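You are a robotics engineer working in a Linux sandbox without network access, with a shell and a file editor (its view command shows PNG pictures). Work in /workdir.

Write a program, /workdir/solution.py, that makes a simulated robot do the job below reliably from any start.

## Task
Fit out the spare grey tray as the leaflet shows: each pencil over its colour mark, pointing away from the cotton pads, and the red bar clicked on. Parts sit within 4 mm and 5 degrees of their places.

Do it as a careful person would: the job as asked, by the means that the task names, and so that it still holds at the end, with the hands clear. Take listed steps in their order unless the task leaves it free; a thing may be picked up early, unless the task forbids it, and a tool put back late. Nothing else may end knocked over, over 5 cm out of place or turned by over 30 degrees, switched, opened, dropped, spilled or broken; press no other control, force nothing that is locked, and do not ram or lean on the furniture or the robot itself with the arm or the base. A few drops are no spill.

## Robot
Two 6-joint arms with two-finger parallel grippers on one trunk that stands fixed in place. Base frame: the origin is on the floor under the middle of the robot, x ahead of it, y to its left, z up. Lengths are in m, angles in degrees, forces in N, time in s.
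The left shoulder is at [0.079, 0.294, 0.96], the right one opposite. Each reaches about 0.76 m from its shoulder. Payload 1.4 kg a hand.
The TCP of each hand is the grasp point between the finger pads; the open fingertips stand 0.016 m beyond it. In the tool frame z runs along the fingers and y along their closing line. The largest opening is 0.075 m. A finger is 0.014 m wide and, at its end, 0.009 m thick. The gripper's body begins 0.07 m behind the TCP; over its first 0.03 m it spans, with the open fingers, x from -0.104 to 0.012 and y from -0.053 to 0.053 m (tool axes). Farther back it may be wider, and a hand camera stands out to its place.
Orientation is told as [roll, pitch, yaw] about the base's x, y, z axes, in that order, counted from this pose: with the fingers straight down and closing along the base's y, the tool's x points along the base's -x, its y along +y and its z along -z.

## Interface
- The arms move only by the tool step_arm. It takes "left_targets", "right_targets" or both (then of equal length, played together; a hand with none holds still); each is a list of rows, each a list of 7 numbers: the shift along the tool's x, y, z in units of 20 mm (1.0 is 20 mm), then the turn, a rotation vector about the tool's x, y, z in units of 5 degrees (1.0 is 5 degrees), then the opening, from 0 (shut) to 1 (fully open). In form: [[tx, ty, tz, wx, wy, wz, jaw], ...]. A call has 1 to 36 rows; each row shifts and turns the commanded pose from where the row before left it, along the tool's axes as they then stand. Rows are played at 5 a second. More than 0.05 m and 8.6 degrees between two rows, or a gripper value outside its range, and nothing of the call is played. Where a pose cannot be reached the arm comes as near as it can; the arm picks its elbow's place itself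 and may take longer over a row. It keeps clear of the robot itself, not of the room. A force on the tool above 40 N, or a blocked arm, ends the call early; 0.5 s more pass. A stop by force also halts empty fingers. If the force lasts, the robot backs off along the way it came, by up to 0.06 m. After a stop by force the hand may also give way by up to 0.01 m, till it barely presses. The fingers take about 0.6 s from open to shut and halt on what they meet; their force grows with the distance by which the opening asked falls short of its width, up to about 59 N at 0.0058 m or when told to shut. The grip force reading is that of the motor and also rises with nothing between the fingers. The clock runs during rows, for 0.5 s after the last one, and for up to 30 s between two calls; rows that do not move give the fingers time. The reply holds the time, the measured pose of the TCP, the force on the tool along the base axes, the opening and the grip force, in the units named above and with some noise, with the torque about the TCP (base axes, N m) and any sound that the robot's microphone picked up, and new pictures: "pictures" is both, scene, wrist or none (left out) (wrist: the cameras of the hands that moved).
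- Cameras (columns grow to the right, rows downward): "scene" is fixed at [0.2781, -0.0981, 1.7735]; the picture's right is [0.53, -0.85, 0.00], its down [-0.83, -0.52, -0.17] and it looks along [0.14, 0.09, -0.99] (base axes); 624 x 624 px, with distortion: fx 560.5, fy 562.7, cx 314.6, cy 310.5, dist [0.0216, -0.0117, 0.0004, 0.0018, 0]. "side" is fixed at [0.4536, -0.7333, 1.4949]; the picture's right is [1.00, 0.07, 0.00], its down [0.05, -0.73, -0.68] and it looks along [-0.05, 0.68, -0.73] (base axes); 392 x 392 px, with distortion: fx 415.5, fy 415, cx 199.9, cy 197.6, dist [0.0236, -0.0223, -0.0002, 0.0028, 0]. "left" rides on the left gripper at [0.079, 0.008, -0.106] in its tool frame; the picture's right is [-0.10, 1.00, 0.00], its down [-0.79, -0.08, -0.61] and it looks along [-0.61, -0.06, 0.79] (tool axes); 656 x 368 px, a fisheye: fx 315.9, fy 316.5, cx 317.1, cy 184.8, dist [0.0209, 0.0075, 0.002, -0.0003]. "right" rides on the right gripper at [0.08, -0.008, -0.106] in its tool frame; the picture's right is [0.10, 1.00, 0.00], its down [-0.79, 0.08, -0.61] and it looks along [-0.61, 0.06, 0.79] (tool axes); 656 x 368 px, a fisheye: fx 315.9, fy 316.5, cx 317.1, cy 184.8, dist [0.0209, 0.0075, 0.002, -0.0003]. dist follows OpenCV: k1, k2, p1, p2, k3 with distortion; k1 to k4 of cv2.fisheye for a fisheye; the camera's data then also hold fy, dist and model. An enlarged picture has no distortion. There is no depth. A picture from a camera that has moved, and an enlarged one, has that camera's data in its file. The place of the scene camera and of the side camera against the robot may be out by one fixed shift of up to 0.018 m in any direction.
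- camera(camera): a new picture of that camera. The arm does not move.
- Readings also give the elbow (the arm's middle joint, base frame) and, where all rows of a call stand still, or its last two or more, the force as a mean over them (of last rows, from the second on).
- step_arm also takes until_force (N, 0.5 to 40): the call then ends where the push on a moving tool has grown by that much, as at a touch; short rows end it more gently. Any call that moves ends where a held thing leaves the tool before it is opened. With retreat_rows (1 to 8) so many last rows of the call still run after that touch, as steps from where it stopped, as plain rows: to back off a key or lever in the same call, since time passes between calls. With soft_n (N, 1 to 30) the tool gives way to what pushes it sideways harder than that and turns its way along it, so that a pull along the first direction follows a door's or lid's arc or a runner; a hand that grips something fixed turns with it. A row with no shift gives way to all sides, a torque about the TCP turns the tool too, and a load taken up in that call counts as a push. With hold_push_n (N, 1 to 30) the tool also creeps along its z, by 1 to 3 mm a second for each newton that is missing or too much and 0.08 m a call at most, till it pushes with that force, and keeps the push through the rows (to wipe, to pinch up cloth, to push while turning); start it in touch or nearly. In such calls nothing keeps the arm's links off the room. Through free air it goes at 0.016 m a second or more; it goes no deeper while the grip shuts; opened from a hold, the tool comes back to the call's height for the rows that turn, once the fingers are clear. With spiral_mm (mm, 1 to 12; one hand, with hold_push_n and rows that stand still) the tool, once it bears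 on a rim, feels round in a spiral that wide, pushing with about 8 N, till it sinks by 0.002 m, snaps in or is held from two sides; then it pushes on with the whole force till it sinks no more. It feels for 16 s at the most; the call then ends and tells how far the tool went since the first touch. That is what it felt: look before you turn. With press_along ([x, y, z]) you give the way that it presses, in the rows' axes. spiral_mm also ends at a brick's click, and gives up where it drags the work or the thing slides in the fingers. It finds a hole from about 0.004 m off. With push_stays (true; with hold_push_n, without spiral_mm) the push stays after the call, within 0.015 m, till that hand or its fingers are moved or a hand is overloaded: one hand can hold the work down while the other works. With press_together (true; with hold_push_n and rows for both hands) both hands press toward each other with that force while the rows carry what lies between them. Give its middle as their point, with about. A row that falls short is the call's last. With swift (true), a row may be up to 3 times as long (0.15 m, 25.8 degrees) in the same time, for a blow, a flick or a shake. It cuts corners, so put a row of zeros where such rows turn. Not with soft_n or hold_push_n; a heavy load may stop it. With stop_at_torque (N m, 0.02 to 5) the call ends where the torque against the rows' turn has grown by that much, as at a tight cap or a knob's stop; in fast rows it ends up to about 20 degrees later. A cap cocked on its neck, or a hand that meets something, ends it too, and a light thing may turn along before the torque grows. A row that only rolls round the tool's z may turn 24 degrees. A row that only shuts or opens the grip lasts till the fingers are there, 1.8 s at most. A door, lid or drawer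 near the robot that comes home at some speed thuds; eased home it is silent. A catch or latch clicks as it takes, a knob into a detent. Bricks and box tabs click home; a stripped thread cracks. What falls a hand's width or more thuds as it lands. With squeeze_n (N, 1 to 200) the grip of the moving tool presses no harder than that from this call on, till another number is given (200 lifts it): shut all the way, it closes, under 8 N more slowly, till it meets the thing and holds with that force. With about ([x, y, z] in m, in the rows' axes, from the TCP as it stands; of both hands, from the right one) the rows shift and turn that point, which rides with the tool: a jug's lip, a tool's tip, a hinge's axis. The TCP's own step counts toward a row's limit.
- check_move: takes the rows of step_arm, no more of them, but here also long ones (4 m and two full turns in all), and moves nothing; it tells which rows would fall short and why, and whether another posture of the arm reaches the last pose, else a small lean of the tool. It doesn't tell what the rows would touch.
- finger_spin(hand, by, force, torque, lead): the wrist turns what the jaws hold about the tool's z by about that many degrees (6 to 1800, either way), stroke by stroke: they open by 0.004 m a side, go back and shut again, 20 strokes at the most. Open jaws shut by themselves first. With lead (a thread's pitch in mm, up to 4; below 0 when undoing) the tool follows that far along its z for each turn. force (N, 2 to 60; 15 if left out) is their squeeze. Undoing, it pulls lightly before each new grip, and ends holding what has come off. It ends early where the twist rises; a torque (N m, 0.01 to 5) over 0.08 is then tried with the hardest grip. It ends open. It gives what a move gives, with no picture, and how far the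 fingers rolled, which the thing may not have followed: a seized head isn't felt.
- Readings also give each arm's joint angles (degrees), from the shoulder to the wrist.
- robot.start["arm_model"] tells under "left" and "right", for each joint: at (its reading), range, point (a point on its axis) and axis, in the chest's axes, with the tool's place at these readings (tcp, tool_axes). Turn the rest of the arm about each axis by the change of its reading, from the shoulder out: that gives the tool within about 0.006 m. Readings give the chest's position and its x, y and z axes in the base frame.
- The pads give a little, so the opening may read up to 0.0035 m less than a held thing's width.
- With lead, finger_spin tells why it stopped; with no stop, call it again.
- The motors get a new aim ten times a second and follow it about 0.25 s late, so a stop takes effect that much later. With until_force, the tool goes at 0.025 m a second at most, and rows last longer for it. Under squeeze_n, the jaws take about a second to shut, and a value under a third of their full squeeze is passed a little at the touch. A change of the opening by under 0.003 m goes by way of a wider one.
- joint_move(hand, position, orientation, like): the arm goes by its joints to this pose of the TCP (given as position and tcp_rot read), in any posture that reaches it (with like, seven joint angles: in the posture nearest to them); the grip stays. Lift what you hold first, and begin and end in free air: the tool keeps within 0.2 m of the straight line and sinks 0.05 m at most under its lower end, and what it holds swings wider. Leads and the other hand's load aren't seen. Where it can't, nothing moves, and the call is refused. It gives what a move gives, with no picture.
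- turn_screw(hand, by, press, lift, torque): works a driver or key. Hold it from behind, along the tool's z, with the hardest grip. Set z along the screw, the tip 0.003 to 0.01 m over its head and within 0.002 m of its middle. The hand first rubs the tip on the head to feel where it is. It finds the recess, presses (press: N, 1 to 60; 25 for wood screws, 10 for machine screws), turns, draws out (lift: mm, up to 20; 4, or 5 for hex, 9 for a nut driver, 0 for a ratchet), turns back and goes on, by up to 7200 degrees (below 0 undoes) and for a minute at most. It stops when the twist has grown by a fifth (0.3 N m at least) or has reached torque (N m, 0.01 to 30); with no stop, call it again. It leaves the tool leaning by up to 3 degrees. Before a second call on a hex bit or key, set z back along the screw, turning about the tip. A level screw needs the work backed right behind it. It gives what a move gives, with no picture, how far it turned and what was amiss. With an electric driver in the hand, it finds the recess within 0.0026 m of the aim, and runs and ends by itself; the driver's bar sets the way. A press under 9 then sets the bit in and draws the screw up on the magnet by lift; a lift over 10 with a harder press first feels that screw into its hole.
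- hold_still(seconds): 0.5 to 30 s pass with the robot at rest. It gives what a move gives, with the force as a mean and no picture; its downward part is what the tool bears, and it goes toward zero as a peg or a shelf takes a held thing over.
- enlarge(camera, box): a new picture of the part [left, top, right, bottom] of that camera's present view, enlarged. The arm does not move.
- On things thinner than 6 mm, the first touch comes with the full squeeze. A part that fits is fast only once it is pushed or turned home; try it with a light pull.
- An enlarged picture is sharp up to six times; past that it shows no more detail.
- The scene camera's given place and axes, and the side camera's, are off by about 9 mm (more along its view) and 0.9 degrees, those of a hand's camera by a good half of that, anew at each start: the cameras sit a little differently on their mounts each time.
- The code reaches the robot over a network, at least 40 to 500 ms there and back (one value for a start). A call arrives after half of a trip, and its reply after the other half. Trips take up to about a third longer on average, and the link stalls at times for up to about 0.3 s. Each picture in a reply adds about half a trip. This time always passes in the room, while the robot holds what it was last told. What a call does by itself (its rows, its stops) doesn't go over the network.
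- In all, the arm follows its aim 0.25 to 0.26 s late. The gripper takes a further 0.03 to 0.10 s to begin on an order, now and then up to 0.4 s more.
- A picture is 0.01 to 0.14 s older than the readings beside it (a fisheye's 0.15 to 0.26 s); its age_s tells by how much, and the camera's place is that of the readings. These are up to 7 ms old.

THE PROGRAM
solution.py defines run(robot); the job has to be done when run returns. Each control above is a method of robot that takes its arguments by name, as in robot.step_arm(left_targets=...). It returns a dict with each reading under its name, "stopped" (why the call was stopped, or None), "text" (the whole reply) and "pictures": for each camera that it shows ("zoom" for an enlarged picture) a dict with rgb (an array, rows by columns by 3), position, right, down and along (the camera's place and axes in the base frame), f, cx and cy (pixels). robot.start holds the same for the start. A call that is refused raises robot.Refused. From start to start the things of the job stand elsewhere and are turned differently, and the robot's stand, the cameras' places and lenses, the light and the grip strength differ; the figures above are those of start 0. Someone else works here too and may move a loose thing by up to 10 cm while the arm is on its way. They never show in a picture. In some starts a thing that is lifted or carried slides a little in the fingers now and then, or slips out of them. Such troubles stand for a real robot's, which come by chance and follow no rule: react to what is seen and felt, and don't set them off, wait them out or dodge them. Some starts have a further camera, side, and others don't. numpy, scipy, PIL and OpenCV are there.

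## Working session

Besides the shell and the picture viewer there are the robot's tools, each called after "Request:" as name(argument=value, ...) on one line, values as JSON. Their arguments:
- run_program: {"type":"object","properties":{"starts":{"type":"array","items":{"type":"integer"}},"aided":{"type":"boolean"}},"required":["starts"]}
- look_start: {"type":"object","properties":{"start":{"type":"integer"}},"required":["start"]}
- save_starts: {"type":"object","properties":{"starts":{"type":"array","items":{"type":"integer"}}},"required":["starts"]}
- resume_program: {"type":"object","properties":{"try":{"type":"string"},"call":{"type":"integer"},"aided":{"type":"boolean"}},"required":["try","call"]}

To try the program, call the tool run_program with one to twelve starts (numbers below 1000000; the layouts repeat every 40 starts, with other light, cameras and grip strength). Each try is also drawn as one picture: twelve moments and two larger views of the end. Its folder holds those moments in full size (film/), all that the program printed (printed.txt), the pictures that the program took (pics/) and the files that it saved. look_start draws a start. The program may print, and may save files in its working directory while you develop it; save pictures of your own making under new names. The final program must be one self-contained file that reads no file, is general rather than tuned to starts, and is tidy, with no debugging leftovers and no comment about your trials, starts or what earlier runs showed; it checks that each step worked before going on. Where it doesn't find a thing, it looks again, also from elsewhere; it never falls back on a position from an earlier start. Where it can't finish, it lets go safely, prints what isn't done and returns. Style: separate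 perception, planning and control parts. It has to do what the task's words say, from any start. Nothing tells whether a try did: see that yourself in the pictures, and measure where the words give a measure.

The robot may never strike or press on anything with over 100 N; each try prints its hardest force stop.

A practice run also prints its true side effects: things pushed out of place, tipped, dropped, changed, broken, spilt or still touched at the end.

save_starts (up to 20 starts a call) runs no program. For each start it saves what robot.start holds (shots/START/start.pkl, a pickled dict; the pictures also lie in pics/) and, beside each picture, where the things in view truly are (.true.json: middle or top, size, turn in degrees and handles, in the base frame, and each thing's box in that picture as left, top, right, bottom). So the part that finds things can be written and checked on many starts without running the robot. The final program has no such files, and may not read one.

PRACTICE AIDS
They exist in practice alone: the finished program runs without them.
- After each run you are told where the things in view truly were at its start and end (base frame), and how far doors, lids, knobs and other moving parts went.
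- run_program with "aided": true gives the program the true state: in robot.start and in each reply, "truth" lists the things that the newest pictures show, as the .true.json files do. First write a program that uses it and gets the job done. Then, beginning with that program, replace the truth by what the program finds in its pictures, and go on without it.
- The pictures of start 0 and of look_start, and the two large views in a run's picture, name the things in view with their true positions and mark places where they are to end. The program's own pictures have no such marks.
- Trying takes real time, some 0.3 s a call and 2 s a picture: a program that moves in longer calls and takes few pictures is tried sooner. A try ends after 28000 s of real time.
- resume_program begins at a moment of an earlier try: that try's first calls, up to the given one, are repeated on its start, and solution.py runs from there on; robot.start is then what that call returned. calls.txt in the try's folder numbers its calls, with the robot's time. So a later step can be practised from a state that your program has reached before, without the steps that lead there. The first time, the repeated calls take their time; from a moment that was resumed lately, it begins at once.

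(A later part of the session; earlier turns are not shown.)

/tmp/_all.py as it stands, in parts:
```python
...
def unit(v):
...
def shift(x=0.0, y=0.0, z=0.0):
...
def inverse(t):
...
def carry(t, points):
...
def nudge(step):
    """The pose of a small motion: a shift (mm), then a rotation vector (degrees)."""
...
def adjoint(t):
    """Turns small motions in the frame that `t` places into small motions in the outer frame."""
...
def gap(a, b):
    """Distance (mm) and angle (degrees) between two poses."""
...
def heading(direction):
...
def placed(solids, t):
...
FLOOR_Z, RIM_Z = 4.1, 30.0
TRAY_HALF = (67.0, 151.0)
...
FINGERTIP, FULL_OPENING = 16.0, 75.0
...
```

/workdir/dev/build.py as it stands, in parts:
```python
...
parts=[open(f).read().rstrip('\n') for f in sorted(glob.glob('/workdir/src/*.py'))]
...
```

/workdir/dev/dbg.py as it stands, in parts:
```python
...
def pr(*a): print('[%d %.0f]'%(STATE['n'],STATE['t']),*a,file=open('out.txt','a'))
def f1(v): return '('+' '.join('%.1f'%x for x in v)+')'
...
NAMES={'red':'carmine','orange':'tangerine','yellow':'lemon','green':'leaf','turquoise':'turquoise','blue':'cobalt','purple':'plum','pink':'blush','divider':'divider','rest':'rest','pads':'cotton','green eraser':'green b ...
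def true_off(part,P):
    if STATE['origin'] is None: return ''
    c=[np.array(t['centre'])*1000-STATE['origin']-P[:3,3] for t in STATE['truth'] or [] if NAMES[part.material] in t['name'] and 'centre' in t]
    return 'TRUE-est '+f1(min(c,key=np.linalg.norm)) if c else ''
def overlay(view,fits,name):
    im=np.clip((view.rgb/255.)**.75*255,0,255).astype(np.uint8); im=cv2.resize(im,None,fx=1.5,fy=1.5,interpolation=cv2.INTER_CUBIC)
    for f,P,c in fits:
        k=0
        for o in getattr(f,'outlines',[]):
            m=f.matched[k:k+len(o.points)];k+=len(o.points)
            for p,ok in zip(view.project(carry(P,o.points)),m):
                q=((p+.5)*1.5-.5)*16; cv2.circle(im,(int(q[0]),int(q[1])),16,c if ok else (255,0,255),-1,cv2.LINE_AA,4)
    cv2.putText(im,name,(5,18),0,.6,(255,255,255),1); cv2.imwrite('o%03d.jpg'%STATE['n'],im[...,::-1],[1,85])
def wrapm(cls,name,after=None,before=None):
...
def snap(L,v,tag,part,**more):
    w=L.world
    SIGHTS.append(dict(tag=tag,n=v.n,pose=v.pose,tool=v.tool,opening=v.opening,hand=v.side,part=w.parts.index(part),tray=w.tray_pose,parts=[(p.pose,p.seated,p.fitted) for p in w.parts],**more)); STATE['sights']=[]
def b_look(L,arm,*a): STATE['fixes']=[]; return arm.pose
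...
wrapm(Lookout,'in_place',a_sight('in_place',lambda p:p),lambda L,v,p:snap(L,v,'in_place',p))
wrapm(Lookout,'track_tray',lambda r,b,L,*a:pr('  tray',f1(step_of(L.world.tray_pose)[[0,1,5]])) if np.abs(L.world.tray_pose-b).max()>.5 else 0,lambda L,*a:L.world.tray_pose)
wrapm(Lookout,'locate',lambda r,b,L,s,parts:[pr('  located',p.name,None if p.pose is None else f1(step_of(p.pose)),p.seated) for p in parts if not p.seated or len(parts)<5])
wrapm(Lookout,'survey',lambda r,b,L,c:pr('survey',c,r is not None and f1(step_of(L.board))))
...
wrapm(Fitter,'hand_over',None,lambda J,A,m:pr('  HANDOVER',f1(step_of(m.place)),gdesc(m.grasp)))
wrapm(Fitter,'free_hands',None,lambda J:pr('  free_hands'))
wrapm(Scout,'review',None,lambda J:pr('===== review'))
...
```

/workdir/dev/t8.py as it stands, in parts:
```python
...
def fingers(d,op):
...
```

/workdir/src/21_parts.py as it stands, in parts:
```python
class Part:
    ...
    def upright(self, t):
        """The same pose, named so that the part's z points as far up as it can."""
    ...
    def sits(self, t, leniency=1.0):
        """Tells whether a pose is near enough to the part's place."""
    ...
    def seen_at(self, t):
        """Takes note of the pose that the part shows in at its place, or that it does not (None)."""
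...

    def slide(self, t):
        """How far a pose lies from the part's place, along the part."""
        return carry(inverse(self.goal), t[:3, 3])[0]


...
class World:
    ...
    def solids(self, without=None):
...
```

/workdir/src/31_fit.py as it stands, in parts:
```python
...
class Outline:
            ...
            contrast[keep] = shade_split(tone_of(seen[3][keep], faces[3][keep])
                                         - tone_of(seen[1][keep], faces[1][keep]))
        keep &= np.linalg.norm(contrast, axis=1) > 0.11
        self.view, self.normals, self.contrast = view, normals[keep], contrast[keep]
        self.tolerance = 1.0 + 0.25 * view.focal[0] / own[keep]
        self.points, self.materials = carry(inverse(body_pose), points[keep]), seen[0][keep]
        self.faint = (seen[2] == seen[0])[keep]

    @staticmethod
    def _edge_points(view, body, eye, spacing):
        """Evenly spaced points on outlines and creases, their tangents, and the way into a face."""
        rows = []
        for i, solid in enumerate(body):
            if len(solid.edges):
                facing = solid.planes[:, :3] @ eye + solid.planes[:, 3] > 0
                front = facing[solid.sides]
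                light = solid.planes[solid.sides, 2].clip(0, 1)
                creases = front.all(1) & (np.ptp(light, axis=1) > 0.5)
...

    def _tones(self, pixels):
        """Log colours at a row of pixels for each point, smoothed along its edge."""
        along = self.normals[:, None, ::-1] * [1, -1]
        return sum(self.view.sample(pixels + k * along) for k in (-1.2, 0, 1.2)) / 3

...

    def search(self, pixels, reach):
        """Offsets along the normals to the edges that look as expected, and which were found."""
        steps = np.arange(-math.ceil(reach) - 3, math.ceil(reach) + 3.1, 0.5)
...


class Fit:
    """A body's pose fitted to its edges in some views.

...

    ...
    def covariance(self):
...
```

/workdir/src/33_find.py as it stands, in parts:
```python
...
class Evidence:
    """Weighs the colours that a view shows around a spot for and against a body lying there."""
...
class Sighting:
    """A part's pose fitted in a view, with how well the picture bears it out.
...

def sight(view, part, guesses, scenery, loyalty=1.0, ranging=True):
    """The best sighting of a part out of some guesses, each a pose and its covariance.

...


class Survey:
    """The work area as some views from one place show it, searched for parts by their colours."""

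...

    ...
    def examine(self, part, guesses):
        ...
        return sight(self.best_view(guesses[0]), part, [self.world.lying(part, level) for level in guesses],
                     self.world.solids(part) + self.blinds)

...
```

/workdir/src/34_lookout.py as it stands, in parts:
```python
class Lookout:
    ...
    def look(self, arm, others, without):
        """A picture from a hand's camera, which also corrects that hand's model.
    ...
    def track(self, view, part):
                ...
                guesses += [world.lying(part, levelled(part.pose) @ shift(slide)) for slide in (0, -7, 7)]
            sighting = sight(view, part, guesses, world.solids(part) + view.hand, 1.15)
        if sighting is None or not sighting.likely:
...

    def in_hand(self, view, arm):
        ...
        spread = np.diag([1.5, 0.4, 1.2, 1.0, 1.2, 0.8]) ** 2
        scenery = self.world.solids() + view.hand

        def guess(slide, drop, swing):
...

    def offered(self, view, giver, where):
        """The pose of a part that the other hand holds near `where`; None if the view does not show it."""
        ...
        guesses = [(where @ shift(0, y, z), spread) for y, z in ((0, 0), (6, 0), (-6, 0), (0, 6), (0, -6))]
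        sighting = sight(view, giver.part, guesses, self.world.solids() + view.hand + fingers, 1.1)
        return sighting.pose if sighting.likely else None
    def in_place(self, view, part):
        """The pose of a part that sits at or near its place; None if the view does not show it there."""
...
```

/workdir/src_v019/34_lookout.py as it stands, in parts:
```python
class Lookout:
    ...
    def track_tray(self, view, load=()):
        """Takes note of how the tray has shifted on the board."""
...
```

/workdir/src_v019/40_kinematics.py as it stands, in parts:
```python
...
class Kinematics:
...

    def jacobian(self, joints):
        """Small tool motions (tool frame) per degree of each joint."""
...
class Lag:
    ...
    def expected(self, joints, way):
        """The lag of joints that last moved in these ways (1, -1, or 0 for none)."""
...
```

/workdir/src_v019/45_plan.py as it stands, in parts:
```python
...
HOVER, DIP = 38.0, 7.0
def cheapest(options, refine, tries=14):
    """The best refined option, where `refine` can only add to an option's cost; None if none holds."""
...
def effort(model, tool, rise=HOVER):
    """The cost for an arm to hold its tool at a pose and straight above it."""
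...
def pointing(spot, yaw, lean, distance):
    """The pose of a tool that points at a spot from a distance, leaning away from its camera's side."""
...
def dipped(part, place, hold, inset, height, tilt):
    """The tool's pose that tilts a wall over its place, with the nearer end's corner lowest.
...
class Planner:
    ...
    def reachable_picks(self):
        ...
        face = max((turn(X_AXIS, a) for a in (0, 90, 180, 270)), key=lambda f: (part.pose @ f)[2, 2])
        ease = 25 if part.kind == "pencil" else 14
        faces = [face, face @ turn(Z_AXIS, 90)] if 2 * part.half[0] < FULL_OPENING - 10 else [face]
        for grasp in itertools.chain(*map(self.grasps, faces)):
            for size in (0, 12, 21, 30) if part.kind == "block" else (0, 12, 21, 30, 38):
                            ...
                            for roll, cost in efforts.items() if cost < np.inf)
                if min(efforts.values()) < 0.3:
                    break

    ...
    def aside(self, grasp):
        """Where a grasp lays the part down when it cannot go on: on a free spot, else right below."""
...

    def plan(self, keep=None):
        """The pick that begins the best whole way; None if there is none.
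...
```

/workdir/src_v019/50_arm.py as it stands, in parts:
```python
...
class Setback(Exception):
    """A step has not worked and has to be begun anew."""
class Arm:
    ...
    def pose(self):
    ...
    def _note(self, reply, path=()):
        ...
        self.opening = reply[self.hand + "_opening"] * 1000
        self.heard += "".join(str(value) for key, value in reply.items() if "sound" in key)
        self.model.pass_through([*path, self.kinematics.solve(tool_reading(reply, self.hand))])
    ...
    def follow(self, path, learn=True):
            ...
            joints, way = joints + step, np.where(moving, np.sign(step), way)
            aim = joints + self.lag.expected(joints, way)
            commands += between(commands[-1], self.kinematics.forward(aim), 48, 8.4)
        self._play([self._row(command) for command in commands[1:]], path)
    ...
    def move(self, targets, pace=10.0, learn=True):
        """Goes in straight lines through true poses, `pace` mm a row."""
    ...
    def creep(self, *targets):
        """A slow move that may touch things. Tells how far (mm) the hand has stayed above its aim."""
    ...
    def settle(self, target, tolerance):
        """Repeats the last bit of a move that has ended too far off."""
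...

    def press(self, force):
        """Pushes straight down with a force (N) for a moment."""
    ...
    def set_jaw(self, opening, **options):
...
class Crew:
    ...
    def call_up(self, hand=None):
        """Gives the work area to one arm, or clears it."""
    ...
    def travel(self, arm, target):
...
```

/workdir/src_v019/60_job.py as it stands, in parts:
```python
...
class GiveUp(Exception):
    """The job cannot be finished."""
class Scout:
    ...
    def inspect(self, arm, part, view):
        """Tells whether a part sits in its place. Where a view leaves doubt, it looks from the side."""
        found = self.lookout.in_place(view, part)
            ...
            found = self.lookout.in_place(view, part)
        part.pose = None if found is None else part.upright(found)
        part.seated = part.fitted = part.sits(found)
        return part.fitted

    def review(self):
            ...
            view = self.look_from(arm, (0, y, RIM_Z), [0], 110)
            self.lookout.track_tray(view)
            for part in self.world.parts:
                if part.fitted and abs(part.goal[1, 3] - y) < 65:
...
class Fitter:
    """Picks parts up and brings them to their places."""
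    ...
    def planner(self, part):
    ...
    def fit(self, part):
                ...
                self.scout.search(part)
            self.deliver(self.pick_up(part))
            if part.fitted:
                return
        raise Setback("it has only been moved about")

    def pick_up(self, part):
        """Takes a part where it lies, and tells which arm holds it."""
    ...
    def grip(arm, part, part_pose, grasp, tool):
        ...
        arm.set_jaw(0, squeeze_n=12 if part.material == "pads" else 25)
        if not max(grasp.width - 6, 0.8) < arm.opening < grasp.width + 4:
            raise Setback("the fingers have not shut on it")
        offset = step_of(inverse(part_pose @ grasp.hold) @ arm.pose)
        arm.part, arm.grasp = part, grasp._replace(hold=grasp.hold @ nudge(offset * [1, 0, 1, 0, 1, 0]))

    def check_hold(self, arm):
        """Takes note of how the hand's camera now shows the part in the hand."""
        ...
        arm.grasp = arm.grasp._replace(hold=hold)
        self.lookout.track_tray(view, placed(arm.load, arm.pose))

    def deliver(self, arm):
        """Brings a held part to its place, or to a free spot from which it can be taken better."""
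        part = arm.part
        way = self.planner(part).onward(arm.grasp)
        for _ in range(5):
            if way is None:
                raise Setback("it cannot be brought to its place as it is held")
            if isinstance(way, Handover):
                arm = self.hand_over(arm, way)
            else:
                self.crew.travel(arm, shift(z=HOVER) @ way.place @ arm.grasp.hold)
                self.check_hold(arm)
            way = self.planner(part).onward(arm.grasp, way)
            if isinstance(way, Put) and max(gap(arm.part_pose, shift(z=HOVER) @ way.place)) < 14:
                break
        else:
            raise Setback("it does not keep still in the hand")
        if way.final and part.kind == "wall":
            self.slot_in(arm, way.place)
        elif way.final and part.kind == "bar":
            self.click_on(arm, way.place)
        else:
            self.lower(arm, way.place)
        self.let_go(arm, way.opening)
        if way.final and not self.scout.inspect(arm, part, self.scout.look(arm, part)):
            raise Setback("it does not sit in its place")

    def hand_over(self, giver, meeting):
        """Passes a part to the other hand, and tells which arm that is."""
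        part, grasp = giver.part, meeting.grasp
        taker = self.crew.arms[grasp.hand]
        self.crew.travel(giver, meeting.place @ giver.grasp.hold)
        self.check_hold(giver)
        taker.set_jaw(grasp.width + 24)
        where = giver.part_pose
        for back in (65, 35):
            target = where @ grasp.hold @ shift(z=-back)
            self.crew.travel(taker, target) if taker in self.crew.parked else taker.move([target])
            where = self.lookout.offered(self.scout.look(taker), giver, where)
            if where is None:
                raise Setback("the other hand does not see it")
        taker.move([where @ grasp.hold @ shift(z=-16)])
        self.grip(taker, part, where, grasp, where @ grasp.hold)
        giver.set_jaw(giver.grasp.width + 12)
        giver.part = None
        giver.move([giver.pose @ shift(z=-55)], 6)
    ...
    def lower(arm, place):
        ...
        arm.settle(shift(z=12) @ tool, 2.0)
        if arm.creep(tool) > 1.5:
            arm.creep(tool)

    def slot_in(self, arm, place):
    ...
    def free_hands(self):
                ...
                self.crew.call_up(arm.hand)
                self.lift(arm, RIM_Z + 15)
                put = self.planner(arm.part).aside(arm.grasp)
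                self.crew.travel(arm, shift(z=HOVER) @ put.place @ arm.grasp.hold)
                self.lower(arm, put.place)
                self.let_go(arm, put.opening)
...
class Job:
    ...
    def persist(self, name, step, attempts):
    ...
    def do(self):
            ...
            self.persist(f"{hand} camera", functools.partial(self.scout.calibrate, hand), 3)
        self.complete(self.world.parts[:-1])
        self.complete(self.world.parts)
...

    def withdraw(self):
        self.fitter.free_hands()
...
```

```bash
cd /workdir && python - <<'E'
def sub(f,a,b,n=1):
    s=open(f).read(); assert s.count(a)>=1,(f,a); open(f,'w').write(s.replace(a,b) if n==0 else s.replace(a,b,n))
def cut(f,a,b,new=''):
    s=open(f).read(); i=s.index(a); j=s.index(b,i) if b else len(s); open(f,'w').write(s[:i]+new+s[j:])
f='src/31_fit.py'
old=open('src_v019/31_fit.py').read()
cut(f,'    def _tones(','class Fit:',old[old.index('    def search('):old.index('class Fit:')])
f='src/33_find.py'
cut(f,'def sight(','class Survey','''def sight(view, part, guesses, scenery, loyal=True, ranging=True):
    """The best sighting of a part out of some guesses, each a pose and its covariance.

    When `loyal`, a likely sighting from the first guess gives way only to a clearly better one.
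    """
    evidence = Evidence(view, scenery, part.solids, guesses[0][0])
    first, *others = (Sighting(view, part, *guess, scenery, evidence, ranging) for guess in guesses)
    if loyal and first.likely:
        others = [s for s in others if s.gain > 1.1 * max(first.gain, 10) and s.merit > 1.15 * first.merit]
    return max([first] + others, key=lambda s: s.merit)


''')
sub(f,'''self.world.solids(part) + self.blinds)''','''self.world.solids(part) + self.blinds, loyal=False)''')
f='src/34_lookout.py'
sub(f,'world.solids(part) + view.hand, 1.15)','world.solids(part) + view.hand)',0)
sub(f,' + fingers, 1.1)',' + fingers)')
cut(f,'        scenery = self.world.solids() + view.hand\n','    def offered','''        holds = [shift(slide) @ arm.grasp.hold @ pads for slide in (0, -5, 5)]
        guesses = [(arm.pose @ pads @ inverse(hold), adjoint(hold) @ spread @ adjoint(hold).T) for hold in holds]
        sighting = sight(view, arm.part, guesses, self.world.solids() + view.hand, ranging=False)
        return inverse(sighting.pose) @ arm.pose if sighting.likely else None

''')
f='src/50_arm.py'
sub(f,'''"".join(str(value) for key, value in reply.items() if "sound" in key)''','''str(reply.get("heard", ""))''')
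sub(f,'''            aim = joints + self.lag.expected(joints, way)
''','''            aim = self.kinematics.within_limits(joints + self.lag.expected(joints, way))
''')
sub(f,'''    def press(self, force):''','''    def drag(self, target, motion):
        """Moves a hand that presses toward a pose by some motion, pulling harder as it falls short."""
        start, way, length = self.pose[:3, 3], unit(motion), np.linalg.norm(motion)
        pull = 0.0
        for _ in range(5):
            short = length - (self.pose[:3, 3] - start) @ way
            if short > 0.8:
                pull += min(short, 3.0) if pull else short
                self.creep(shift(*pull * way) @ target)

    def press(self, force):''')
sub('src/40_kinematics.py','''    def jacobian(''','''    def within_limits(self, joints):
        return np.clip(joints, np.maximum(self.low + 0.5, [-180, -180, 24, -180, -180, -180]), self.high - 0.5)

    def jacobian(''')
f='src/45_plan.py'
sub(f,'''    def plan(self, keep=None):''','''    def touch(self):
        """How a hand sets its fingertips on the middle of the part's top; None if none can."""
        top = carry(self.part.pose, (0, 0, self.part.half[2]))
        options = [((lean / 20) ** 2, hand, pointing(top, heading(self.part.pose[:3, 0]) + end, lean, FINGERTIP))
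                   for hand in self.models for end in (0, 180) for lean in self.LEANS]
        return cheapest(options, lambda cost, hand, tool: Touch(cost + effort(self.models[hand], tool), hand, tool))

    def plan(self, keep=None):''')
sub(f,'''CHEST =''','''Touch = namedtuple("Touch", "cost hand tool")
CHEST =''')
sub(f,'''                if min(efforts.values()) < 0.3:
''','''                if min(efforts.values()) < 0.3 and not in_tray:
''')
sub(f,'''        ease = 25 if part.kind == "pencil" else 14
''','''        ease = 25 if part.kind == "pencil" else 14
        in_tray = np.all(np.abs(part.pose[:2, 3]) < TRAY_HALF)
''')
f='src/21_parts.py'
sub(f,'''    def slide(self, t):''','''    def only_slid(self):
        """Tells whether a pencil lies in its notches, but nearer than need be to one end of the tray."""
        if self.kind != "pencil" or self.pose is None:
            return False
        slide = self.slide(self.pose)
        return 2.4 < abs(slide) < 10 and self.sits(self.pose @ shift(-slide))

    def slide(self, t):''')
f='src/60_job.py'
sub(f,'''        part.pose = None if found is None else part.upright(found)
        part.seated = part.fitted = part.sits(found)
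        return part.fitted
''','''        part.seen_at(found)
''')
sub(f,'''"""Tells whether a part sits in its place. Where a view leaves doubt, it looks from the side."""''','''"""Takes note of how a part sits in its place. Where a view leaves doubt, it looks from the side."""''')
sub(f,'''            self.lookout.track_tray(view)
''','')
sub(f,'''        self.lookout.track_tray(view, placed(arm.load, arm.pose))
''','')
sub(f,'''            self.deliver(self.pick_up(part))
            if part.fitted:
                return
''','''            if not part.only_slid():
                self.deliver(self.pick_up(part))
            for _ in range(3):
                if part.only_slid():
                    self.slide_home(part)
            if part.fitted:
                return
''')
sub(f,'''        if not max(grasp.width - 6, 0.8) < arm.opening < grasp.width + 4:
''','''        if not max(grasp.width - 6, 0.8) < arm.opening < grasp.width + (7 if part.kind == "bar" else 4):
''')
sub(f,'''        arm.part, arm.grasp = part, grasp._replace(hold=grasp.hold @ nudge(offset * [1, 0, 1, 0, 1, 0]))
''','''        arm.part, arm.grasp = part, grasp._replace(hold=grasp.hold @ nudge(offset * [1, 0, 1, 0, 1, 0]),
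                                                   width=max(grasp.width, arm.opening))
''')
sub(f,'''        if way.final and not self.scout.inspect(arm, part, self.scout.look(arm, part)):
            raise Setback("it does not sit in its place")
''','''        if way.final and part.kind == "bar":
            part.seen_at(part.goal)
        elif way.final:
            self.scout.inspect(arm, part, self.scout.look(arm, part))
            if not (part.fitted or part.only_slid()):
                raise Setback("it does not sit in its place")

    def slide_home(self, part):
        """Drags a pencil along its notches to its place, wedged between the tips of the fingers."""
        touch = self.planner(part).touch()
        if touch is None:
            raise Setback("no hand reaches it")
        arm = self.crew.call_up(touch.hand)
        self.crew.travel(arm, shift(z=HOVER) @ touch.tool)
        part.seen_at(self.lookout.in_place(self.scout.look(arm, part), part))
        if part.only_slid():
            arm.set_jaw(5.5)
            arm.move([shift(z=7) @ touch.tool])
            arm.settle(shift(z=7) @ touch.tool, 1.5)
            arm.creep(shift(z=-4.5) @ touch.tool)
            arm.drag(shift(z=-4.5) @ touch.tool, -part.slide(part.pose) * part.goal[:3, 0])
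            arm.creep(shift(z=8) @ arm.pose)
            arm.move([shift(z=HOVER) @ touch.tool])
            arm.set_jaw(FULL_OPENING)
            self.scout.inspect(arm, part, self.scout.look(arm, part))
''')
sub(f,'''        if arm.creep(tool) > 1.5:
            arm.creep(tool)
''','''        if arm.creep(tool) < 5:
            arm.settle(tool, 1.5)
''')
cut(f,'''        part = arm.part
        twin = inverse''','''    @staticmethod
    def lift''','''        part = arm.part
        depth, insets = (21.0, (1.8, 4.0, 0.0, 2.5)) if part.material == "divider" else (24.5, (6.0, 8.0, 4.0))

        def at(inset, height, tilt):
            return dipped(part, place, arm.grasp.hold, inset, height, tilt)

        for inset in insets:
            arm.move([at(inset, RIM_Z + 6, DIP)], 8)
            self.check_hold(arm)
            arm.settle(at(inset, RIM_Z + 6, DIP), 1.5)
            if (arm.creep(at(inset, depth, DIP)) < 4.5
                    and arm.creep(at(-3, depth, DIP), at(-3, depth - 1, 0), at(-1, 15, 0)) < 4.5
                    and arm.creep(at(0, FLOOR_Z - 1.5, 0)) < 5.5):
                return
            self.lift(arm, RIM_Z + 8)
        raise Setback("it does not go down its slots")

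    def click_on(self, arm, place):
        """Sets the bar's legs over the rim and presses it down, a little aside each time that it does not snap."""
        arm.heard = ""
        for x, y in ((0, 0), (0, 0), (2.5, 0), (-2.5, 0), (0, 1.5), (0, -1.5)):
            self.lower(arm, shift(x, y, 2) @ place)
            arm.press(20)
            if "snap" in arm.heard or "click" in arm.heard:
                return
            self.lift(arm, RIM_Z + 12)
            self.check_hold(arm)
        raise Setback("it does not click on")

''')
sub(f,'''                self.lift(arm, RIM_Z + 15)
                put = self.planner(arm.part).aside(arm.grasp)
                self.crew.travel(arm, shift(z=HOVER) @ put.place @ arm.grasp.hold)
''','''                self.lift(arm, RIM_Z + 35)
                put = self.planner(arm.part).aside(arm.grasp)
                self.crew.travel(arm, shift(z=RIM_Z + 35) @ put.place @ arm.grasp.hold)
''')
cut(f,'''        self.complete(self.world.parts[:-1])''','''    def withdraw''','''        *contents, bar = self.world.parts
        self.complete(contents)
        self.fit(bar)
        self.persist("review", self.scout.review, 3)

    def fit(self, part):
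        self.persist(part.name, functools.partial(self.fitter.fit, part), 6)

    def complete(self, parts):
        """Fits those of some parts that are not in their places, until a review finds them all there."""
        for _ in range(3):
            for part in parts:
                if not part.fitted:
                    self.fit(part)
            self.persist("review", self.scout.review, 3)
            if all(part.fitted for part in parts):
                return
        raise GiveUp("parts do not stay in their places")

''')
# debug
f='dev/dbg.py'
sub(f,"tray=w.tray_pose,","")
cut(f,"wrapm(Lookout,'track_tray'","wrapm(Lookout,'locate'")
cut(f,"    c=[np.array(t['centre'])*1000-STATE['origin']-P","def overlay","""    c=[(np.array(t['centre'])*1000-STATE['origin']-P[:3,3],t) for t in STATE['truth'] or [] if NAMES[part.material] in t['name'] and 'centre' in t]
    if not c: return ''
    e,t=min(c,key=lambda q:np.linalg.norm(q[0]))
    return 'TRUE-est '+f1(e)+' tilt %d h%d'%(t['tilt'],round(1000*(t['foot_top_z'][1]-t['foot_top_z'][0])))
""")
sub(f,"wrapm(Fitter,'free_hands'","wrapm(Fitter,'slide_home',None,lambda J,p:pr('  SLIDE %.1f'%p.slide(p.pose)))\nwrapm(Fitter,'free_hands'")
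E
cat > dev/err.py <<'E'
# deliberate placing errors, to exercise the corrections
_lower=Fitter.lower; DONE=set()
def lower(arm,place):
    p=arm.part; k=int(abs(STATE['origin'][0]*7+STATE['origin'][1])) if STATE['origin'] is not None else 0
    if p.name not in DONE and gap(place,p.goal)[0]<20:
        DONE.add(p.name); d=None
        if p.material in ('blue','red'): d=(0,4.5 if (k+len(p.name))%2 else -4.0)
        if p.kind=='bar': d=[(3.5,0),(0,2.5),(-2,0),(0,-1.5),(2,1),(0,3.5)][k%6]
        if d: pr('  ERR',d); place=shift(*d)@place
    _lower(arm,place)
Fitter.lower=staticmethod(lower)
E
python dev/build.py dbg err && sed -i "s/ | |/ |/" dev/r1.py && cat > dev/sum.sh <<'E'
#!/bin/bash
# sum.sh run : short report per start
for d in runs/$1_start*; do echo "## $d $(grep -c . $d/out.txt) $(tail -1 $d/out.txt)"; grep -E "PRINT|CRASH|STOPPED|HANDOVER|SLIDE|ERR|EXTRA|Error" $d/out.txt | cut -c1-${2:-130} | head -${3:-14}; done
E
chmod +x dev/sum.sh; timeout 600 python dev/t24.py 5 | cut -c1-170 | grep -v pencil\ \ 
```

```text
2387 lines
start 5 [356. -95.]
  divider             | 1.2 l off+15 lean+20 roll+0 open16 -> 0.0 1.1s
  first pencil rest   | 0.4 r off+15 lean+10 roll+0 open16 -> 0.0 1.2s
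  second pencil rest  | 15.6 l off+31 lean+36 roll+0 open16 HANDOVER r off+31 lean+0 at [-6.  5. 95. 37. 14. 38.] -> 0.0 4.5s
  cotton pads         | 0.0 r off+0 lean+0 roll+0 open16 -> 0.0 0.7s
  green eraser        | 0.2 r off+0 lean+0 roll+0 open16 -> 1.5 0.4s
  pink eraser         | 0.2 r off+0 lean+0 roll+0 open16 -> 1.5 0.4s
  red bar             | 1.1 r off+15 lean+20 roll+0 open16 -> 0.0 1.2s
```

Request:
run_program(starts=[1,2,3,5,7,8,9,10], aided=true)

```text
start 1: the program ran to its end; ended at 887 s after 416 calls; force stops 0; side effects: none; picture: runs/020_start1/film.png
truly, at the start (base frame, m): tray divider middle [0.581, 0.075, 0.761], turned -90.0 degrees; pencil rest middle [0.582, 0.042, 0.757], turned 99.0 degrees; pencil rest middle [0.605, -0.027, 0.757], turned 76.0 degrees; carmine studio pencil middle [0.472, 0.23, 0.767], turned -90.0 degrees; tangerine studio pencil middle [0.586, 0.23, 0.767], turned 90.0 degrees; lemon studio pencil middle [0.358, 0.23, 0.767], turned -90.0 degrees; leaf studio pencil middle [0.548, 0.23, 0.767], turned -90.0 degrees; turquoise studio pencil middle [0.434, 0.23, 0.767], turned 90.0 degrees; cobalt studio pencil middle [0.624, 0.23, 0.767], turned -90.0 degrees; plum studio pencil middle [0.396, 0.23, 0.767], turned -90.0 degrees; blush studio pencil middle [0.51, 0.23, 0.767], turned -90.0 degrees; banded cotton pad bundle middle [0.393, -0.393, 0.752], turned 160.0 degrees; pink block eraser middle [0.482, -0.319, 0.755], turned -71.0 degrees; green block eraser middle [0.496, -0.394, 0.747], turned 8.0 degrees; clip bar middle [0.657, -0.197, 0.757], turned 45.0 degrees; pencil project board middle [0.491, -0.01, 0.754], turned -90.0 degrees
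truly, at the end (base frame, m): tray divider middle [0.407, -0.006, 0.765], turned -90.0 degrees; pencil rest middle [0.407, -0.049, 0.761], turned 90.0 degrees; pencil rest middle [0.407, -0.149, 0.761], turned 90.0 degrees; carmine studio pencil middle [0.353, -0.095, 0.768], turned -90.0 degrees; tangerine studio pencil middle [0.368, -0.102, 0.768], turned -90.0 degrees; lemon studio pencil middle [0.384, -0.101, 0.768], turned -90.0 degrees; leaf studio pencil middle [0.399, -0.099, 0.768], turned -90.0 degrees; turquoise studio pencil middle [0.415, -0.1, 0.768], turned -90.0 degrees; cobalt studio pencil middle [0.43, -0.104, 0.768], turned -90.0 degrees; plum studio pencil middle [0.446, -0.101, 0.768], turned -90.0 degrees; blush studio pencil middle [0.461, -0.1, 0.768], turned -90.0 degrees; banded cotton pad bundle middle [0.435, 0.054, 0.764], turned -90.0 degrees; pink block eraser middle [0.372, 0.076, 0.759], turned -90.0 degrees; green block eraser middle [0.373, 0.032, 0.759], turned -90.0 degrees; clip bar middle [0.406, -0.099, 0.782], turned 90.0 degrees

start 2: the program ran to its end; ended at 615 s after 157 calls; force stops 0; side effects: none; picture: runs/020_start2/film.png
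truly, at the start (base frame, m): tray divider middle [0.431, 0.025, 0.761], turned -90.0 degrees; pencil rest middle [0.53, -0.014, 0.743], turned 167.0 degrees; pencil rest middle [0.496, -0.258, 0.757], turned 63.0 degrees; carmine studio pencil middle [0.322, 0.18, 0.767], turned -90.0 degrees; tangerine studio pencil middle [0.436, 0.18, 0.767], turned 90.0 degrees; lemon studio pencil middle [0.208, 0.18, 0.767], turned -90.0 degrees; leaf studio pencil middle [0.398, 0.18, 0.767], turned -90.0 degrees; turquoise studio pencil middle [0.284, 0.18, 0.767], turned 90.0 degrees; cobalt studio pencil middle [0.474, 0.18, 0.767], turned -90.0 degrees; plum studio pencil middle [0.246, 0.18, 0.767], turned -90.0 degrees; blush studio pencil middle [0.36, 0.18, 0.767], turned -90.0 degrees; banded cotton pad bundle middle [0.438, -0.375, 0.76], turned 9.0 degrees; pink block eraser middle [0.275, -0.448, 0.747], turned -162.0 degrees; green block eraser middle [0.29, -0.29, 0.755], turned -133.0 degrees; clip bar middle [0.425, -0.131, 0.759], turned 82.0 degrees; spare grey tray middle [0.256, -0.095, 0.763], turned -90.0 degrees
truly, at the end (base frame, m): tray divider middle [0.256, -0.056, 0.765], turned -90.0 degrees; pencil rest middle [0.554, -0.021, 0.743], turned 166.0 degrees; pencil rest middle [0.256, -0.099, 0.761], turned 90.0 degrees; carmine studio pencil middle [0.322, 0.18, 0.767], turned -90.0 degrees; tangerine studio pencil middle [0.436, 0.18, 0.767], turned 90.0 degrees; lemon studio pencil middle [0.208, 0.18, 0.767], turned -90.0 degrees; leaf studio pencil middle [0.398, 0.18, 0.767], turned -90.0 degrees; turquoise studio pencil middle [0.284, 0.18, 0.767], turned 90.0 degrees; cobalt studio pencil middle [0.474, 0.18, 0.767], turned -90.0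 degrees; plum studio pencil middle [0.246, 0.18, 0.767], turned -90.0 degrees; blush studio pencil middle [0.36, 0.18, 0.767], turned -90.0 degrees; banded cotton pad bundle middle [0.438, -0.375, 0.76], turned 9.0 degrees; pink block eraser middle [0.275, -0.448, 0.747], turned -162.0 degrees; green block eraser middle [0.29, -0.29, 0.755], turned -133.0 degrees; clip bar middle [0.425, -0.131, 0.759], turned 82.0 degrees

start 3: the program ran to its end; ended at 959 s after 420 calls; force stops 0; side effects: none; picture: runs/020_start3/film.png
truly, at the start (base frame, m): tray divider middle [0.481, 0.175, 0.761], turned -90.0 degrees; pencil rest middle [0.582, 0.109, 0.755], turned -117.0 degrees; pencil rest middle [0.481, 0.045, 0.757], turned -90.0 degrees; carmine studio pencil middle [0.372, 0.33, 0.767], turned -90.0 degrees; tangerine studio pencil middle [0.486, 0.33, 0.767], turned 90.0 degrees; lemon studio pencil middle [0.258, 0.33, 0.767], turned -90.0 degrees; leaf studio pencil middle [0.448, 0.33, 0.767], turned -90.0 degrees; turquoise studio pencil middle [0.334, 0.33, 0.767], turned 90.0 degrees; cobalt studio pencil middle [0.524, 0.33, 0.767], turned -90.0 degrees; plum studio pencil middle [0.296, 0.33, 0.767], turned -90.0 degrees; blush studio pencil middle [0.41, 0.33, 0.767], turned -90.0 degrees; banded cotton pad bundle middle [0.476, -0.129, 0.76], turned -127.0 degrees; pink block eraser middle [0.317, -0.268, 0.752], turned 50.0 degrees; green block eraser middle [0.44, -0.304, 0.747], turned 20.0 degrees; clip bar middle [0.557, -0.02, 0.757], turned -99.0 degrees; spare grey tray middle [0.306, 0.055, 0.763], turned -90.0 degrees
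truly, at the end (base frame, m): tray divider middle [0.304, 0.093, 0.765], turned -90.0 degrees; pencil rest middle [0.305, -0.051, 0.761], turned -90.0 degrees; pencil rest middle [0.305, 0.05, 0.761], turned -90.0 degrees; carmine studio pencil middle [0.251, 0.004, 0.768], turned -90.0 degrees; tangerine studio pencil middle [0.266, -0.002, 0.768], turned -90.0 degrees; lemon studio pencil middle [0.282, -0.002, 0.768], turned -90.0 degrees; leaf studio pencil middle [0.297, -0.001, 0.768], turned -90.0 degrees; turquoise studio pencil middle [0.313, -0.001, 0.768], turned -90.0 degrees; cobalt studio pencil middle [0.328, -0.005, 0.768], turned -90.0 degrees; plum studio pencil middle [0.344, -0.002, 0.768], turned -90.0 degrees; blush studio pencil middle [0.359, -0.001, 0.768], turned -90.0 degrees; banded cotton pad bundle middle [0.332, 0.15, 0.764], turned -90.0 degrees; pink block eraser middle [0.27, 0.176, 0.759], turned -90.0 degrees; green block eraser middle [0.269, 0.131, 0.759], turned 90.0 degrees; clip bar middle [0.305, 0.0, 0.782], turned 90.0 degrees

start 5: the program ran to its end; ended at 1192 s after 478 calls; force stops 0; side effects: none; picture: runs/020_start5/film.png
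truly, at the start (base frame, m): tray divider middle [0.531, 0.025, 0.761], turned -90.0 degrees; pencil rest middle [0.663, 0.092, 0.743], turned 43.0 degrees; pencil rest middle [0.537, -0.136, 0.757], turned 95.0 degrees; carmine studio pencil middle [0.422, 0.18, 0.767], turned -90.0 degrees; tangerine studio pencil middle [0.536, 0.18, 0.767], turned 90.0 degrees; lemon studio pencil middle [0.308, 0.18, 0.767], turned -90.0 degrees; leaf studio pencil middle [0.498, 0.18, 0.767], turned -90.0 degrees; turquoise studio pencil middle [0.384, 0.18, 0.767], turned 90.0 degrees; cobalt studio pencil middle [0.574, 0.18, 0.767], turned -90.0 degrees; plum studio pencil middle [0.346, 0.18, 0.767], turned -90.0 degrees; blush studio pencil middle [0.46, 0.18, 0.767], turned -90.0 degrees; banded cotton pad bundle middle [0.301, -0.355, 0.76], turned 51.0 degrees; pink block eraser middle [0.465, -0.316, 0.755], turned -158.0 degrees; green block eraser middle [0.451, -0.408, 0.753], turned -98.0 degrees; clip bar middle [0.591, -0.21, 0.757], turned -59.0 degrees; spare grey tray middle [0.356, -0.095, 0.763], turned -90.0 degrees
truly, at the end (base frame, m): tray divider middle [0.356, -0.058, 0.765], turned -90.0 degrees; pencil rest middle [0.357, -0.201, 0.761], turned -90.0 degrees; pencil rest middle [0.356, -0.101, 0.761], turned 90.0 degrees; carmine studio pencil middle [0.302, -0.148, 0.768], turned -90.0 degrees; tangerine studio pencil middle [0.318, -0.156, 0.768], turned -90.0 degrees; lemon studio pencil middle [0.333, -0.152, 0.768], turned -90.0 degrees; leaf studio pencil middle [0.349, -0.154, 0.768], turned -90.0 degrees; turquoise studio pencil middle [0.364, -0.152, 0.768], turned -90.0 degrees; cobalt studio pencil middle [0.38, -0.156, 0.768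], turned -90.0 degrees; plum studio pencil middle [0.395, -0.155, 0.768], turned -90.0 degrees; blush studio pencil middle [0.411, -0.151, 0.768], turned -90.0 degrees; banded cotton pad bundle middle [0.383, -0.001, 0.764], turned 90.0 degrees; pink block eraser middle [0.32, 0.024, 0.759], turned -90.0 degrees; green block eraser middle [0.32, -0.02, 0.759], turned -89.0 degrees; clip bar middle [0.356, -0.151, 0.782], turned -90.0 degrees

start 7: the program ran to its end; ended at 1065 s after 409 calls; force stops 0; side effects: none; picture: runs/020_start7/film.png
truly, at the start (base frame, m): tray divider middle [0.431, -0.025, 0.761], turned -90.0 degrees; pencil rest middle [0.495, -0.174, 0.757], turned 102.0 degrees; pencil rest middle [0.355, -0.375, 0.757], turned -42.0 degrees; carmine studio pencil middle [0.322, 0.13, 0.767], turned -90.0 degrees; tangerine studio pencil middle [0.436, 0.13, 0.767], turned 90.0 degrees; lemon studio pencil middle [0.208, 0.13, 0.767], turned -90.0 degrees; leaf studio pencil middle [0.398, 0.13, 0.767], turned -90.0 degrees; turquoise studio pencil middle [0.284, 0.13, 0.767], turned 90.0 degrees; cobalt studio pencil middle [0.474, 0.13, 0.767], turned -90.0 degrees; plum studio pencil middle [0.246, 0.13, 0.767], turned -90.0 degrees; blush studio pencil middle [0.36, 0.13, 0.767], turned -90.0 degrees; banded cotton pad bundle middle [0.198, -0.424, 0.76], turned 73.0 degrees; pink block eraser middle [0.451, -0.342, 0.755], turned -171.0 degrees; green block eraser middle [0.358, -0.506, 0.747], turned -81.0 degrees; clip bar middle [0.442, -0.285, 0.758], turned 87.0 degrees; spare grey tray middle [0.256, -0.145, 0.763], turned -90.0 degrees
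truly, at the end (base frame, m): tray divider middle [0.257, -0.107, 0.765], turned -90.0 degrees; pencil rest middle [0.258, -0.251, 0.761], turned 90.0 degrees; pencil rest middle [0.258, -0.151, 0.761], turned 90.0 degrees; carmine studio pencil middle [0.204, -0.199, 0.768], turned -90.0 degrees; tangerine studio pencil middle [0.219, -0.205, 0.768], turned -90.0 degrees; lemon studio pencil middle [0.235, -0.204, 0.768], turned -90.0 degrees; leaf studio pencil middle [0.25, -0.204, 0.768], turned -90.0 degrees; turquoise studio pencil middle [0.266, -0.204, 0.768], turned -90.0 degrees; cobalt studio pencil middle [0.281, -0.209, 0.768], turned -90.0 degrees; plum studio pencil middle [0.297, -0.205, 0.768], turned -90.0 degrees; blush studio pencil middle [0.312, -0.208, 0.768], turned 90.0 degrees; banded cotton pad bundle middle [0.2, -0.425, 0.76], turned 73.0 degrees; pink block eraser middle [0.452, -0.341, 0.755], turned -171.0 degrees; green block eraser middle [0.358, -0.506, 0.747], turned -81.0 degrees; clip bar middle [0.443, -0.285, 0.758], turned 88.0 degrees

start 8: the program ran to its end; ended at 810 s after 332 calls; force stops 0; side effects: none; picture: runs/020_start8/film.png
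truly, at the start (base frame, m): tray divider middle [0.431, 0.125, 0.761], turned -90.0 degrees; pencil rest middle [0.546, 0.046, 0.749], turned -161.0 degrees; pencil rest middle [0.492, -0.168, 0.757], turned 8.0 degrees; carmine studio pencil middle [0.322, 0.28, 0.767], turned -90.0 degrees; tangerine studio pencil middle [0.436, 0.28, 0.767], turned 90.0 degrees; lemon studio pencil middle [0.208, 0.28, 0.767], turned -90.0 degrees; leaf studio pencil middle [0.398, 0.28, 0.767], turned -90.0 degrees; turquoise studio pencil middle [0.284, 0.28, 0.767], turned 90.0 degrees; cobalt studio pencil middle [0.474, 0.28, 0.767], turned -90.0 degrees; plum studio pencil middle [0.246, 0.28, 0.767], turned -90.0 degrees; blush studio pencil middle [0.36, 0.28, 0.767], turned -90.0 degrees; banded cotton pad bundle middle [0.195, -0.308, 0.759], turned -91.0 degrees; pink block eraser middle [0.268, -0.347, 0.747], turned -74.0 degrees; green block eraser middle [0.446, -0.115, 0.755], turned -22.0 degrees; clip bar middle [0.416, -0.28, 0.757], turned -21.0 degrees; pencil project board middle [0.341, 0.04, 0.754], turned -90.0 degrees
truly, at the end (base frame, m): tray divider middle [0.254, 0.044, 0.765], turned -90.0 degrees; pencil rest middle [0.255, -0.1, 0.761], turned -90.0 degrees; pencil rest middle [0.255, 0.0, 0.761], turned -90.0 degrees; carmine studio pencil middle [0.201, -0.048, 0.768], turned -90.0 degrees; tangerine studio pencil middle [0.216, -0.052, 0.768], turned -90.0 degrees; lemon studio pencil middle [0.232, -0.051, 0.768], turned -90.0 degrees; leaf studio pencil middle [0.247, -0.052, 0.768], turned -90.0 degrees; turquoise studio pencil middle [0.263, -0.053, 0.768], turned -90.0 degrees; cobalt studio pencil middle [0.278, -0.053, 0.768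], turned -90.0 degrees; plum studio pencil middle [0.294, -0.05, 0.768], turned -90.0 degrees; blush studio pencil middle [0.309, -0.051, 0.768], turned -90.0 degrees; banded cotton pad bundle middle [0.195, -0.308, 0.759], turned -91.0 degrees; pink block eraser middle [0.268, -0.347, 0.747], turned -74.0 degrees; green block eraser middle [0.446, -0.115, 0.755], turned -22.0 degrees; clip bar middle [0.416, -0.28, 0.757], turned -21.0 degrees

start 9: the program ran to its end; ended at 1045 s after 474 calls; force stops 0; side effects: none; picture: runs/020_start9/film.png
truly, at the start (base frame, m): tray divider middle [0.531, 0.125, 0.761], turned -90.0 degrees; pencil rest middle [0.648, 0.185, 0.749], turned 15.0 degrees; pencil rest middle [0.55, 0.075, 0.757], turned 91.0 degrees; carmine studio pencil middle [0.422, 0.28, 0.767], turned -90.0 degrees; tangerine studio pencil middle [0.536, 0.28, 0.767], turned 90.0 degrees; lemon studio pencil middle [0.308, 0.28, 0.767], turned -90.0 degrees; leaf studio pencil middle [0.498, 0.28, 0.767], turned -90.0 degrees; turquoise studio pencil middle [0.384, 0.28, 0.767], turned 90.0 degrees; cobalt studio pencil middle [0.574, 0.28, 0.767], turned -90.0 degrees; plum studio pencil middle [0.346, 0.28, 0.767], turned -90.0 degrees; blush studio pencil middle [0.46, 0.28, 0.767], turned -90.0 degrees; banded cotton pad bundle middle [0.372, -0.209, 0.76], turned 168.0 degrees; pink block eraser middle [0.513, -0.159, 0.755], turned 90.0 degrees; green block eraser middle [0.266, -0.244, 0.754], turned -128.0 degrees; clip bar middle [0.497, -0.258, 0.758], turned -10.0 degrees; spare grey tray middle [0.356, 0.005, 0.763], turned -90.0 degrees
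truly, at the end (base frame, m): tray divider middle [0.354, 0.045, 0.765], turned -90.0 degrees; pencil rest middle [0.355, -0.099, 0.761], turned 90.0 degrees; pencil rest middle [0.354, 0.001, 0.761], turned 90.0 degrees; carmine studio pencil middle [0.3, -0.046, 0.768], turned -90.0 degrees; tangerine studio pencil middle [0.316, -0.049, 0.768], turned -90.0 degrees; lemon studio pencil middle [0.331, -0.052, 0.768], turned -90.0 degrees; leaf studio pencil middle [0.347, -0.05, 0.768], turned -90.0 degrees; turquoise studio pencil middle [0.362, -0.049, 0.768], turned -90.0 degrees; cobalt studio pencil middle [0.378, -0.055, 0.768], turned -90.0 degrees; plum studio pencil middle [0.393, -0.05, 0.768], turned -90.0 degrees; blush studio pencil middle [0.409, -0.051, 0.768], turned -90.0 degrees; banded cotton pad bundle middle [0.381, 0.101, 0.764], turned -90.0 degrees; pink block eraser middle [0.319, 0.124, 0.759], turned 90.0 degrees; green block eraser middle [0.317, 0.08, 0.759], turned -90.0 degrees; clip bar middle [0.355, -0.05, 0.782], turned -90.0 degrees

start 10: the program ran to its end; ended at 416 s after 184 calls; force stops 0; side effects: none; picture: runs/020_start10/film.png
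truly, at the start (base frame, m): tray divider middle [0.581, 0.075, 0.761], turned -90.0 degrees; pencil rest middle [0.574, -0.168, 0.757], turned 75.0 degrees; pencil rest middle [0.587, -0.263, 0.757], turned -31.0 degrees; carmine studio pencil middle [0.472, 0.23, 0.767], turned -90.0 degrees; tangerine studio pencil middle [0.586, 0.23, 0.767], turned 90.0 degrees; lemon studio pencil middle [0.358, 0.23, 0.767], turned -90.0 degrees; leaf studio pencil middle [0.548, 0.23, 0.767], turned -90.0 degrees; turquoise studio pencil middle [0.434, 0.23, 0.767], turned 90.0 degrees; cobalt studio pencil middle [0.624, 0.23, 0.767], turned -90.0 degrees; plum studio pencil middle [0.396, 0.23, 0.767], turned -90.0 degrees; blush studio pencil middle [0.51, 0.23, 0.767], turned -90.0 degrees; banded cotton pad bundle middle [0.346, -0.288, 0.76], turned -145.0 degrees; pink block eraser middle [0.501, -0.389, 0.747], turned 110.0 degrees; green block eraser middle [0.417, -0.416, 0.747], turned 84.0 degrees; clip bar middle [0.694, -0.038, 0.751], turned -169.0 degrees; spare grey tray middle [0.406, -0.045, 0.763], turned -90.0 degrees
truly, at the end (base frame, m): tray divider middle [0.407, -0.007, 0.765], turned -90.0 degrees; pencil rest middle [0.52, -0.099, 0.757], turned -180.0 degrees; pencil rest middle [0.587, -0.263, 0.757], turned -32.0 degrees; carmine studio pencil middle [0.472, 0.23, 0.767], turned -90.0 degrees; tangerine studio pencil middle [0.586, 0.23, 0.767], turned 90.0 degrees; lemon studio pencil middle [0.358, 0.23, 0.767], turned -90.0 degrees; leaf studio pencil middle [0.548, 0.23, 0.767], turned -90.0 degrees; turquoise studio pencil middle [0.434, 0.23, 0.767], turned 90.0 degrees; cobalt studio pencil middle [0.624, 0.23, 0.767], turned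 -90.0 degrees; plum studio pencil middle [0.396, 0.23, 0.767], turned -90.0 degrees; blush studio pencil middle [0.51, 0.23, 0.767], turned -90.0 degrees; banded cotton pad bundle middle [0.346, -0.288, 0.76], turned -145.0 degrees; pink block eraser middle [0.501, -0.389, 0.747], turned 110.0 degrees; green block eraser middle [0.417, -0.416, 0.747], turned 84.0 degrees; clip bar middle [0.694, -0.038, 0.751], turned -169.0 degrees
```

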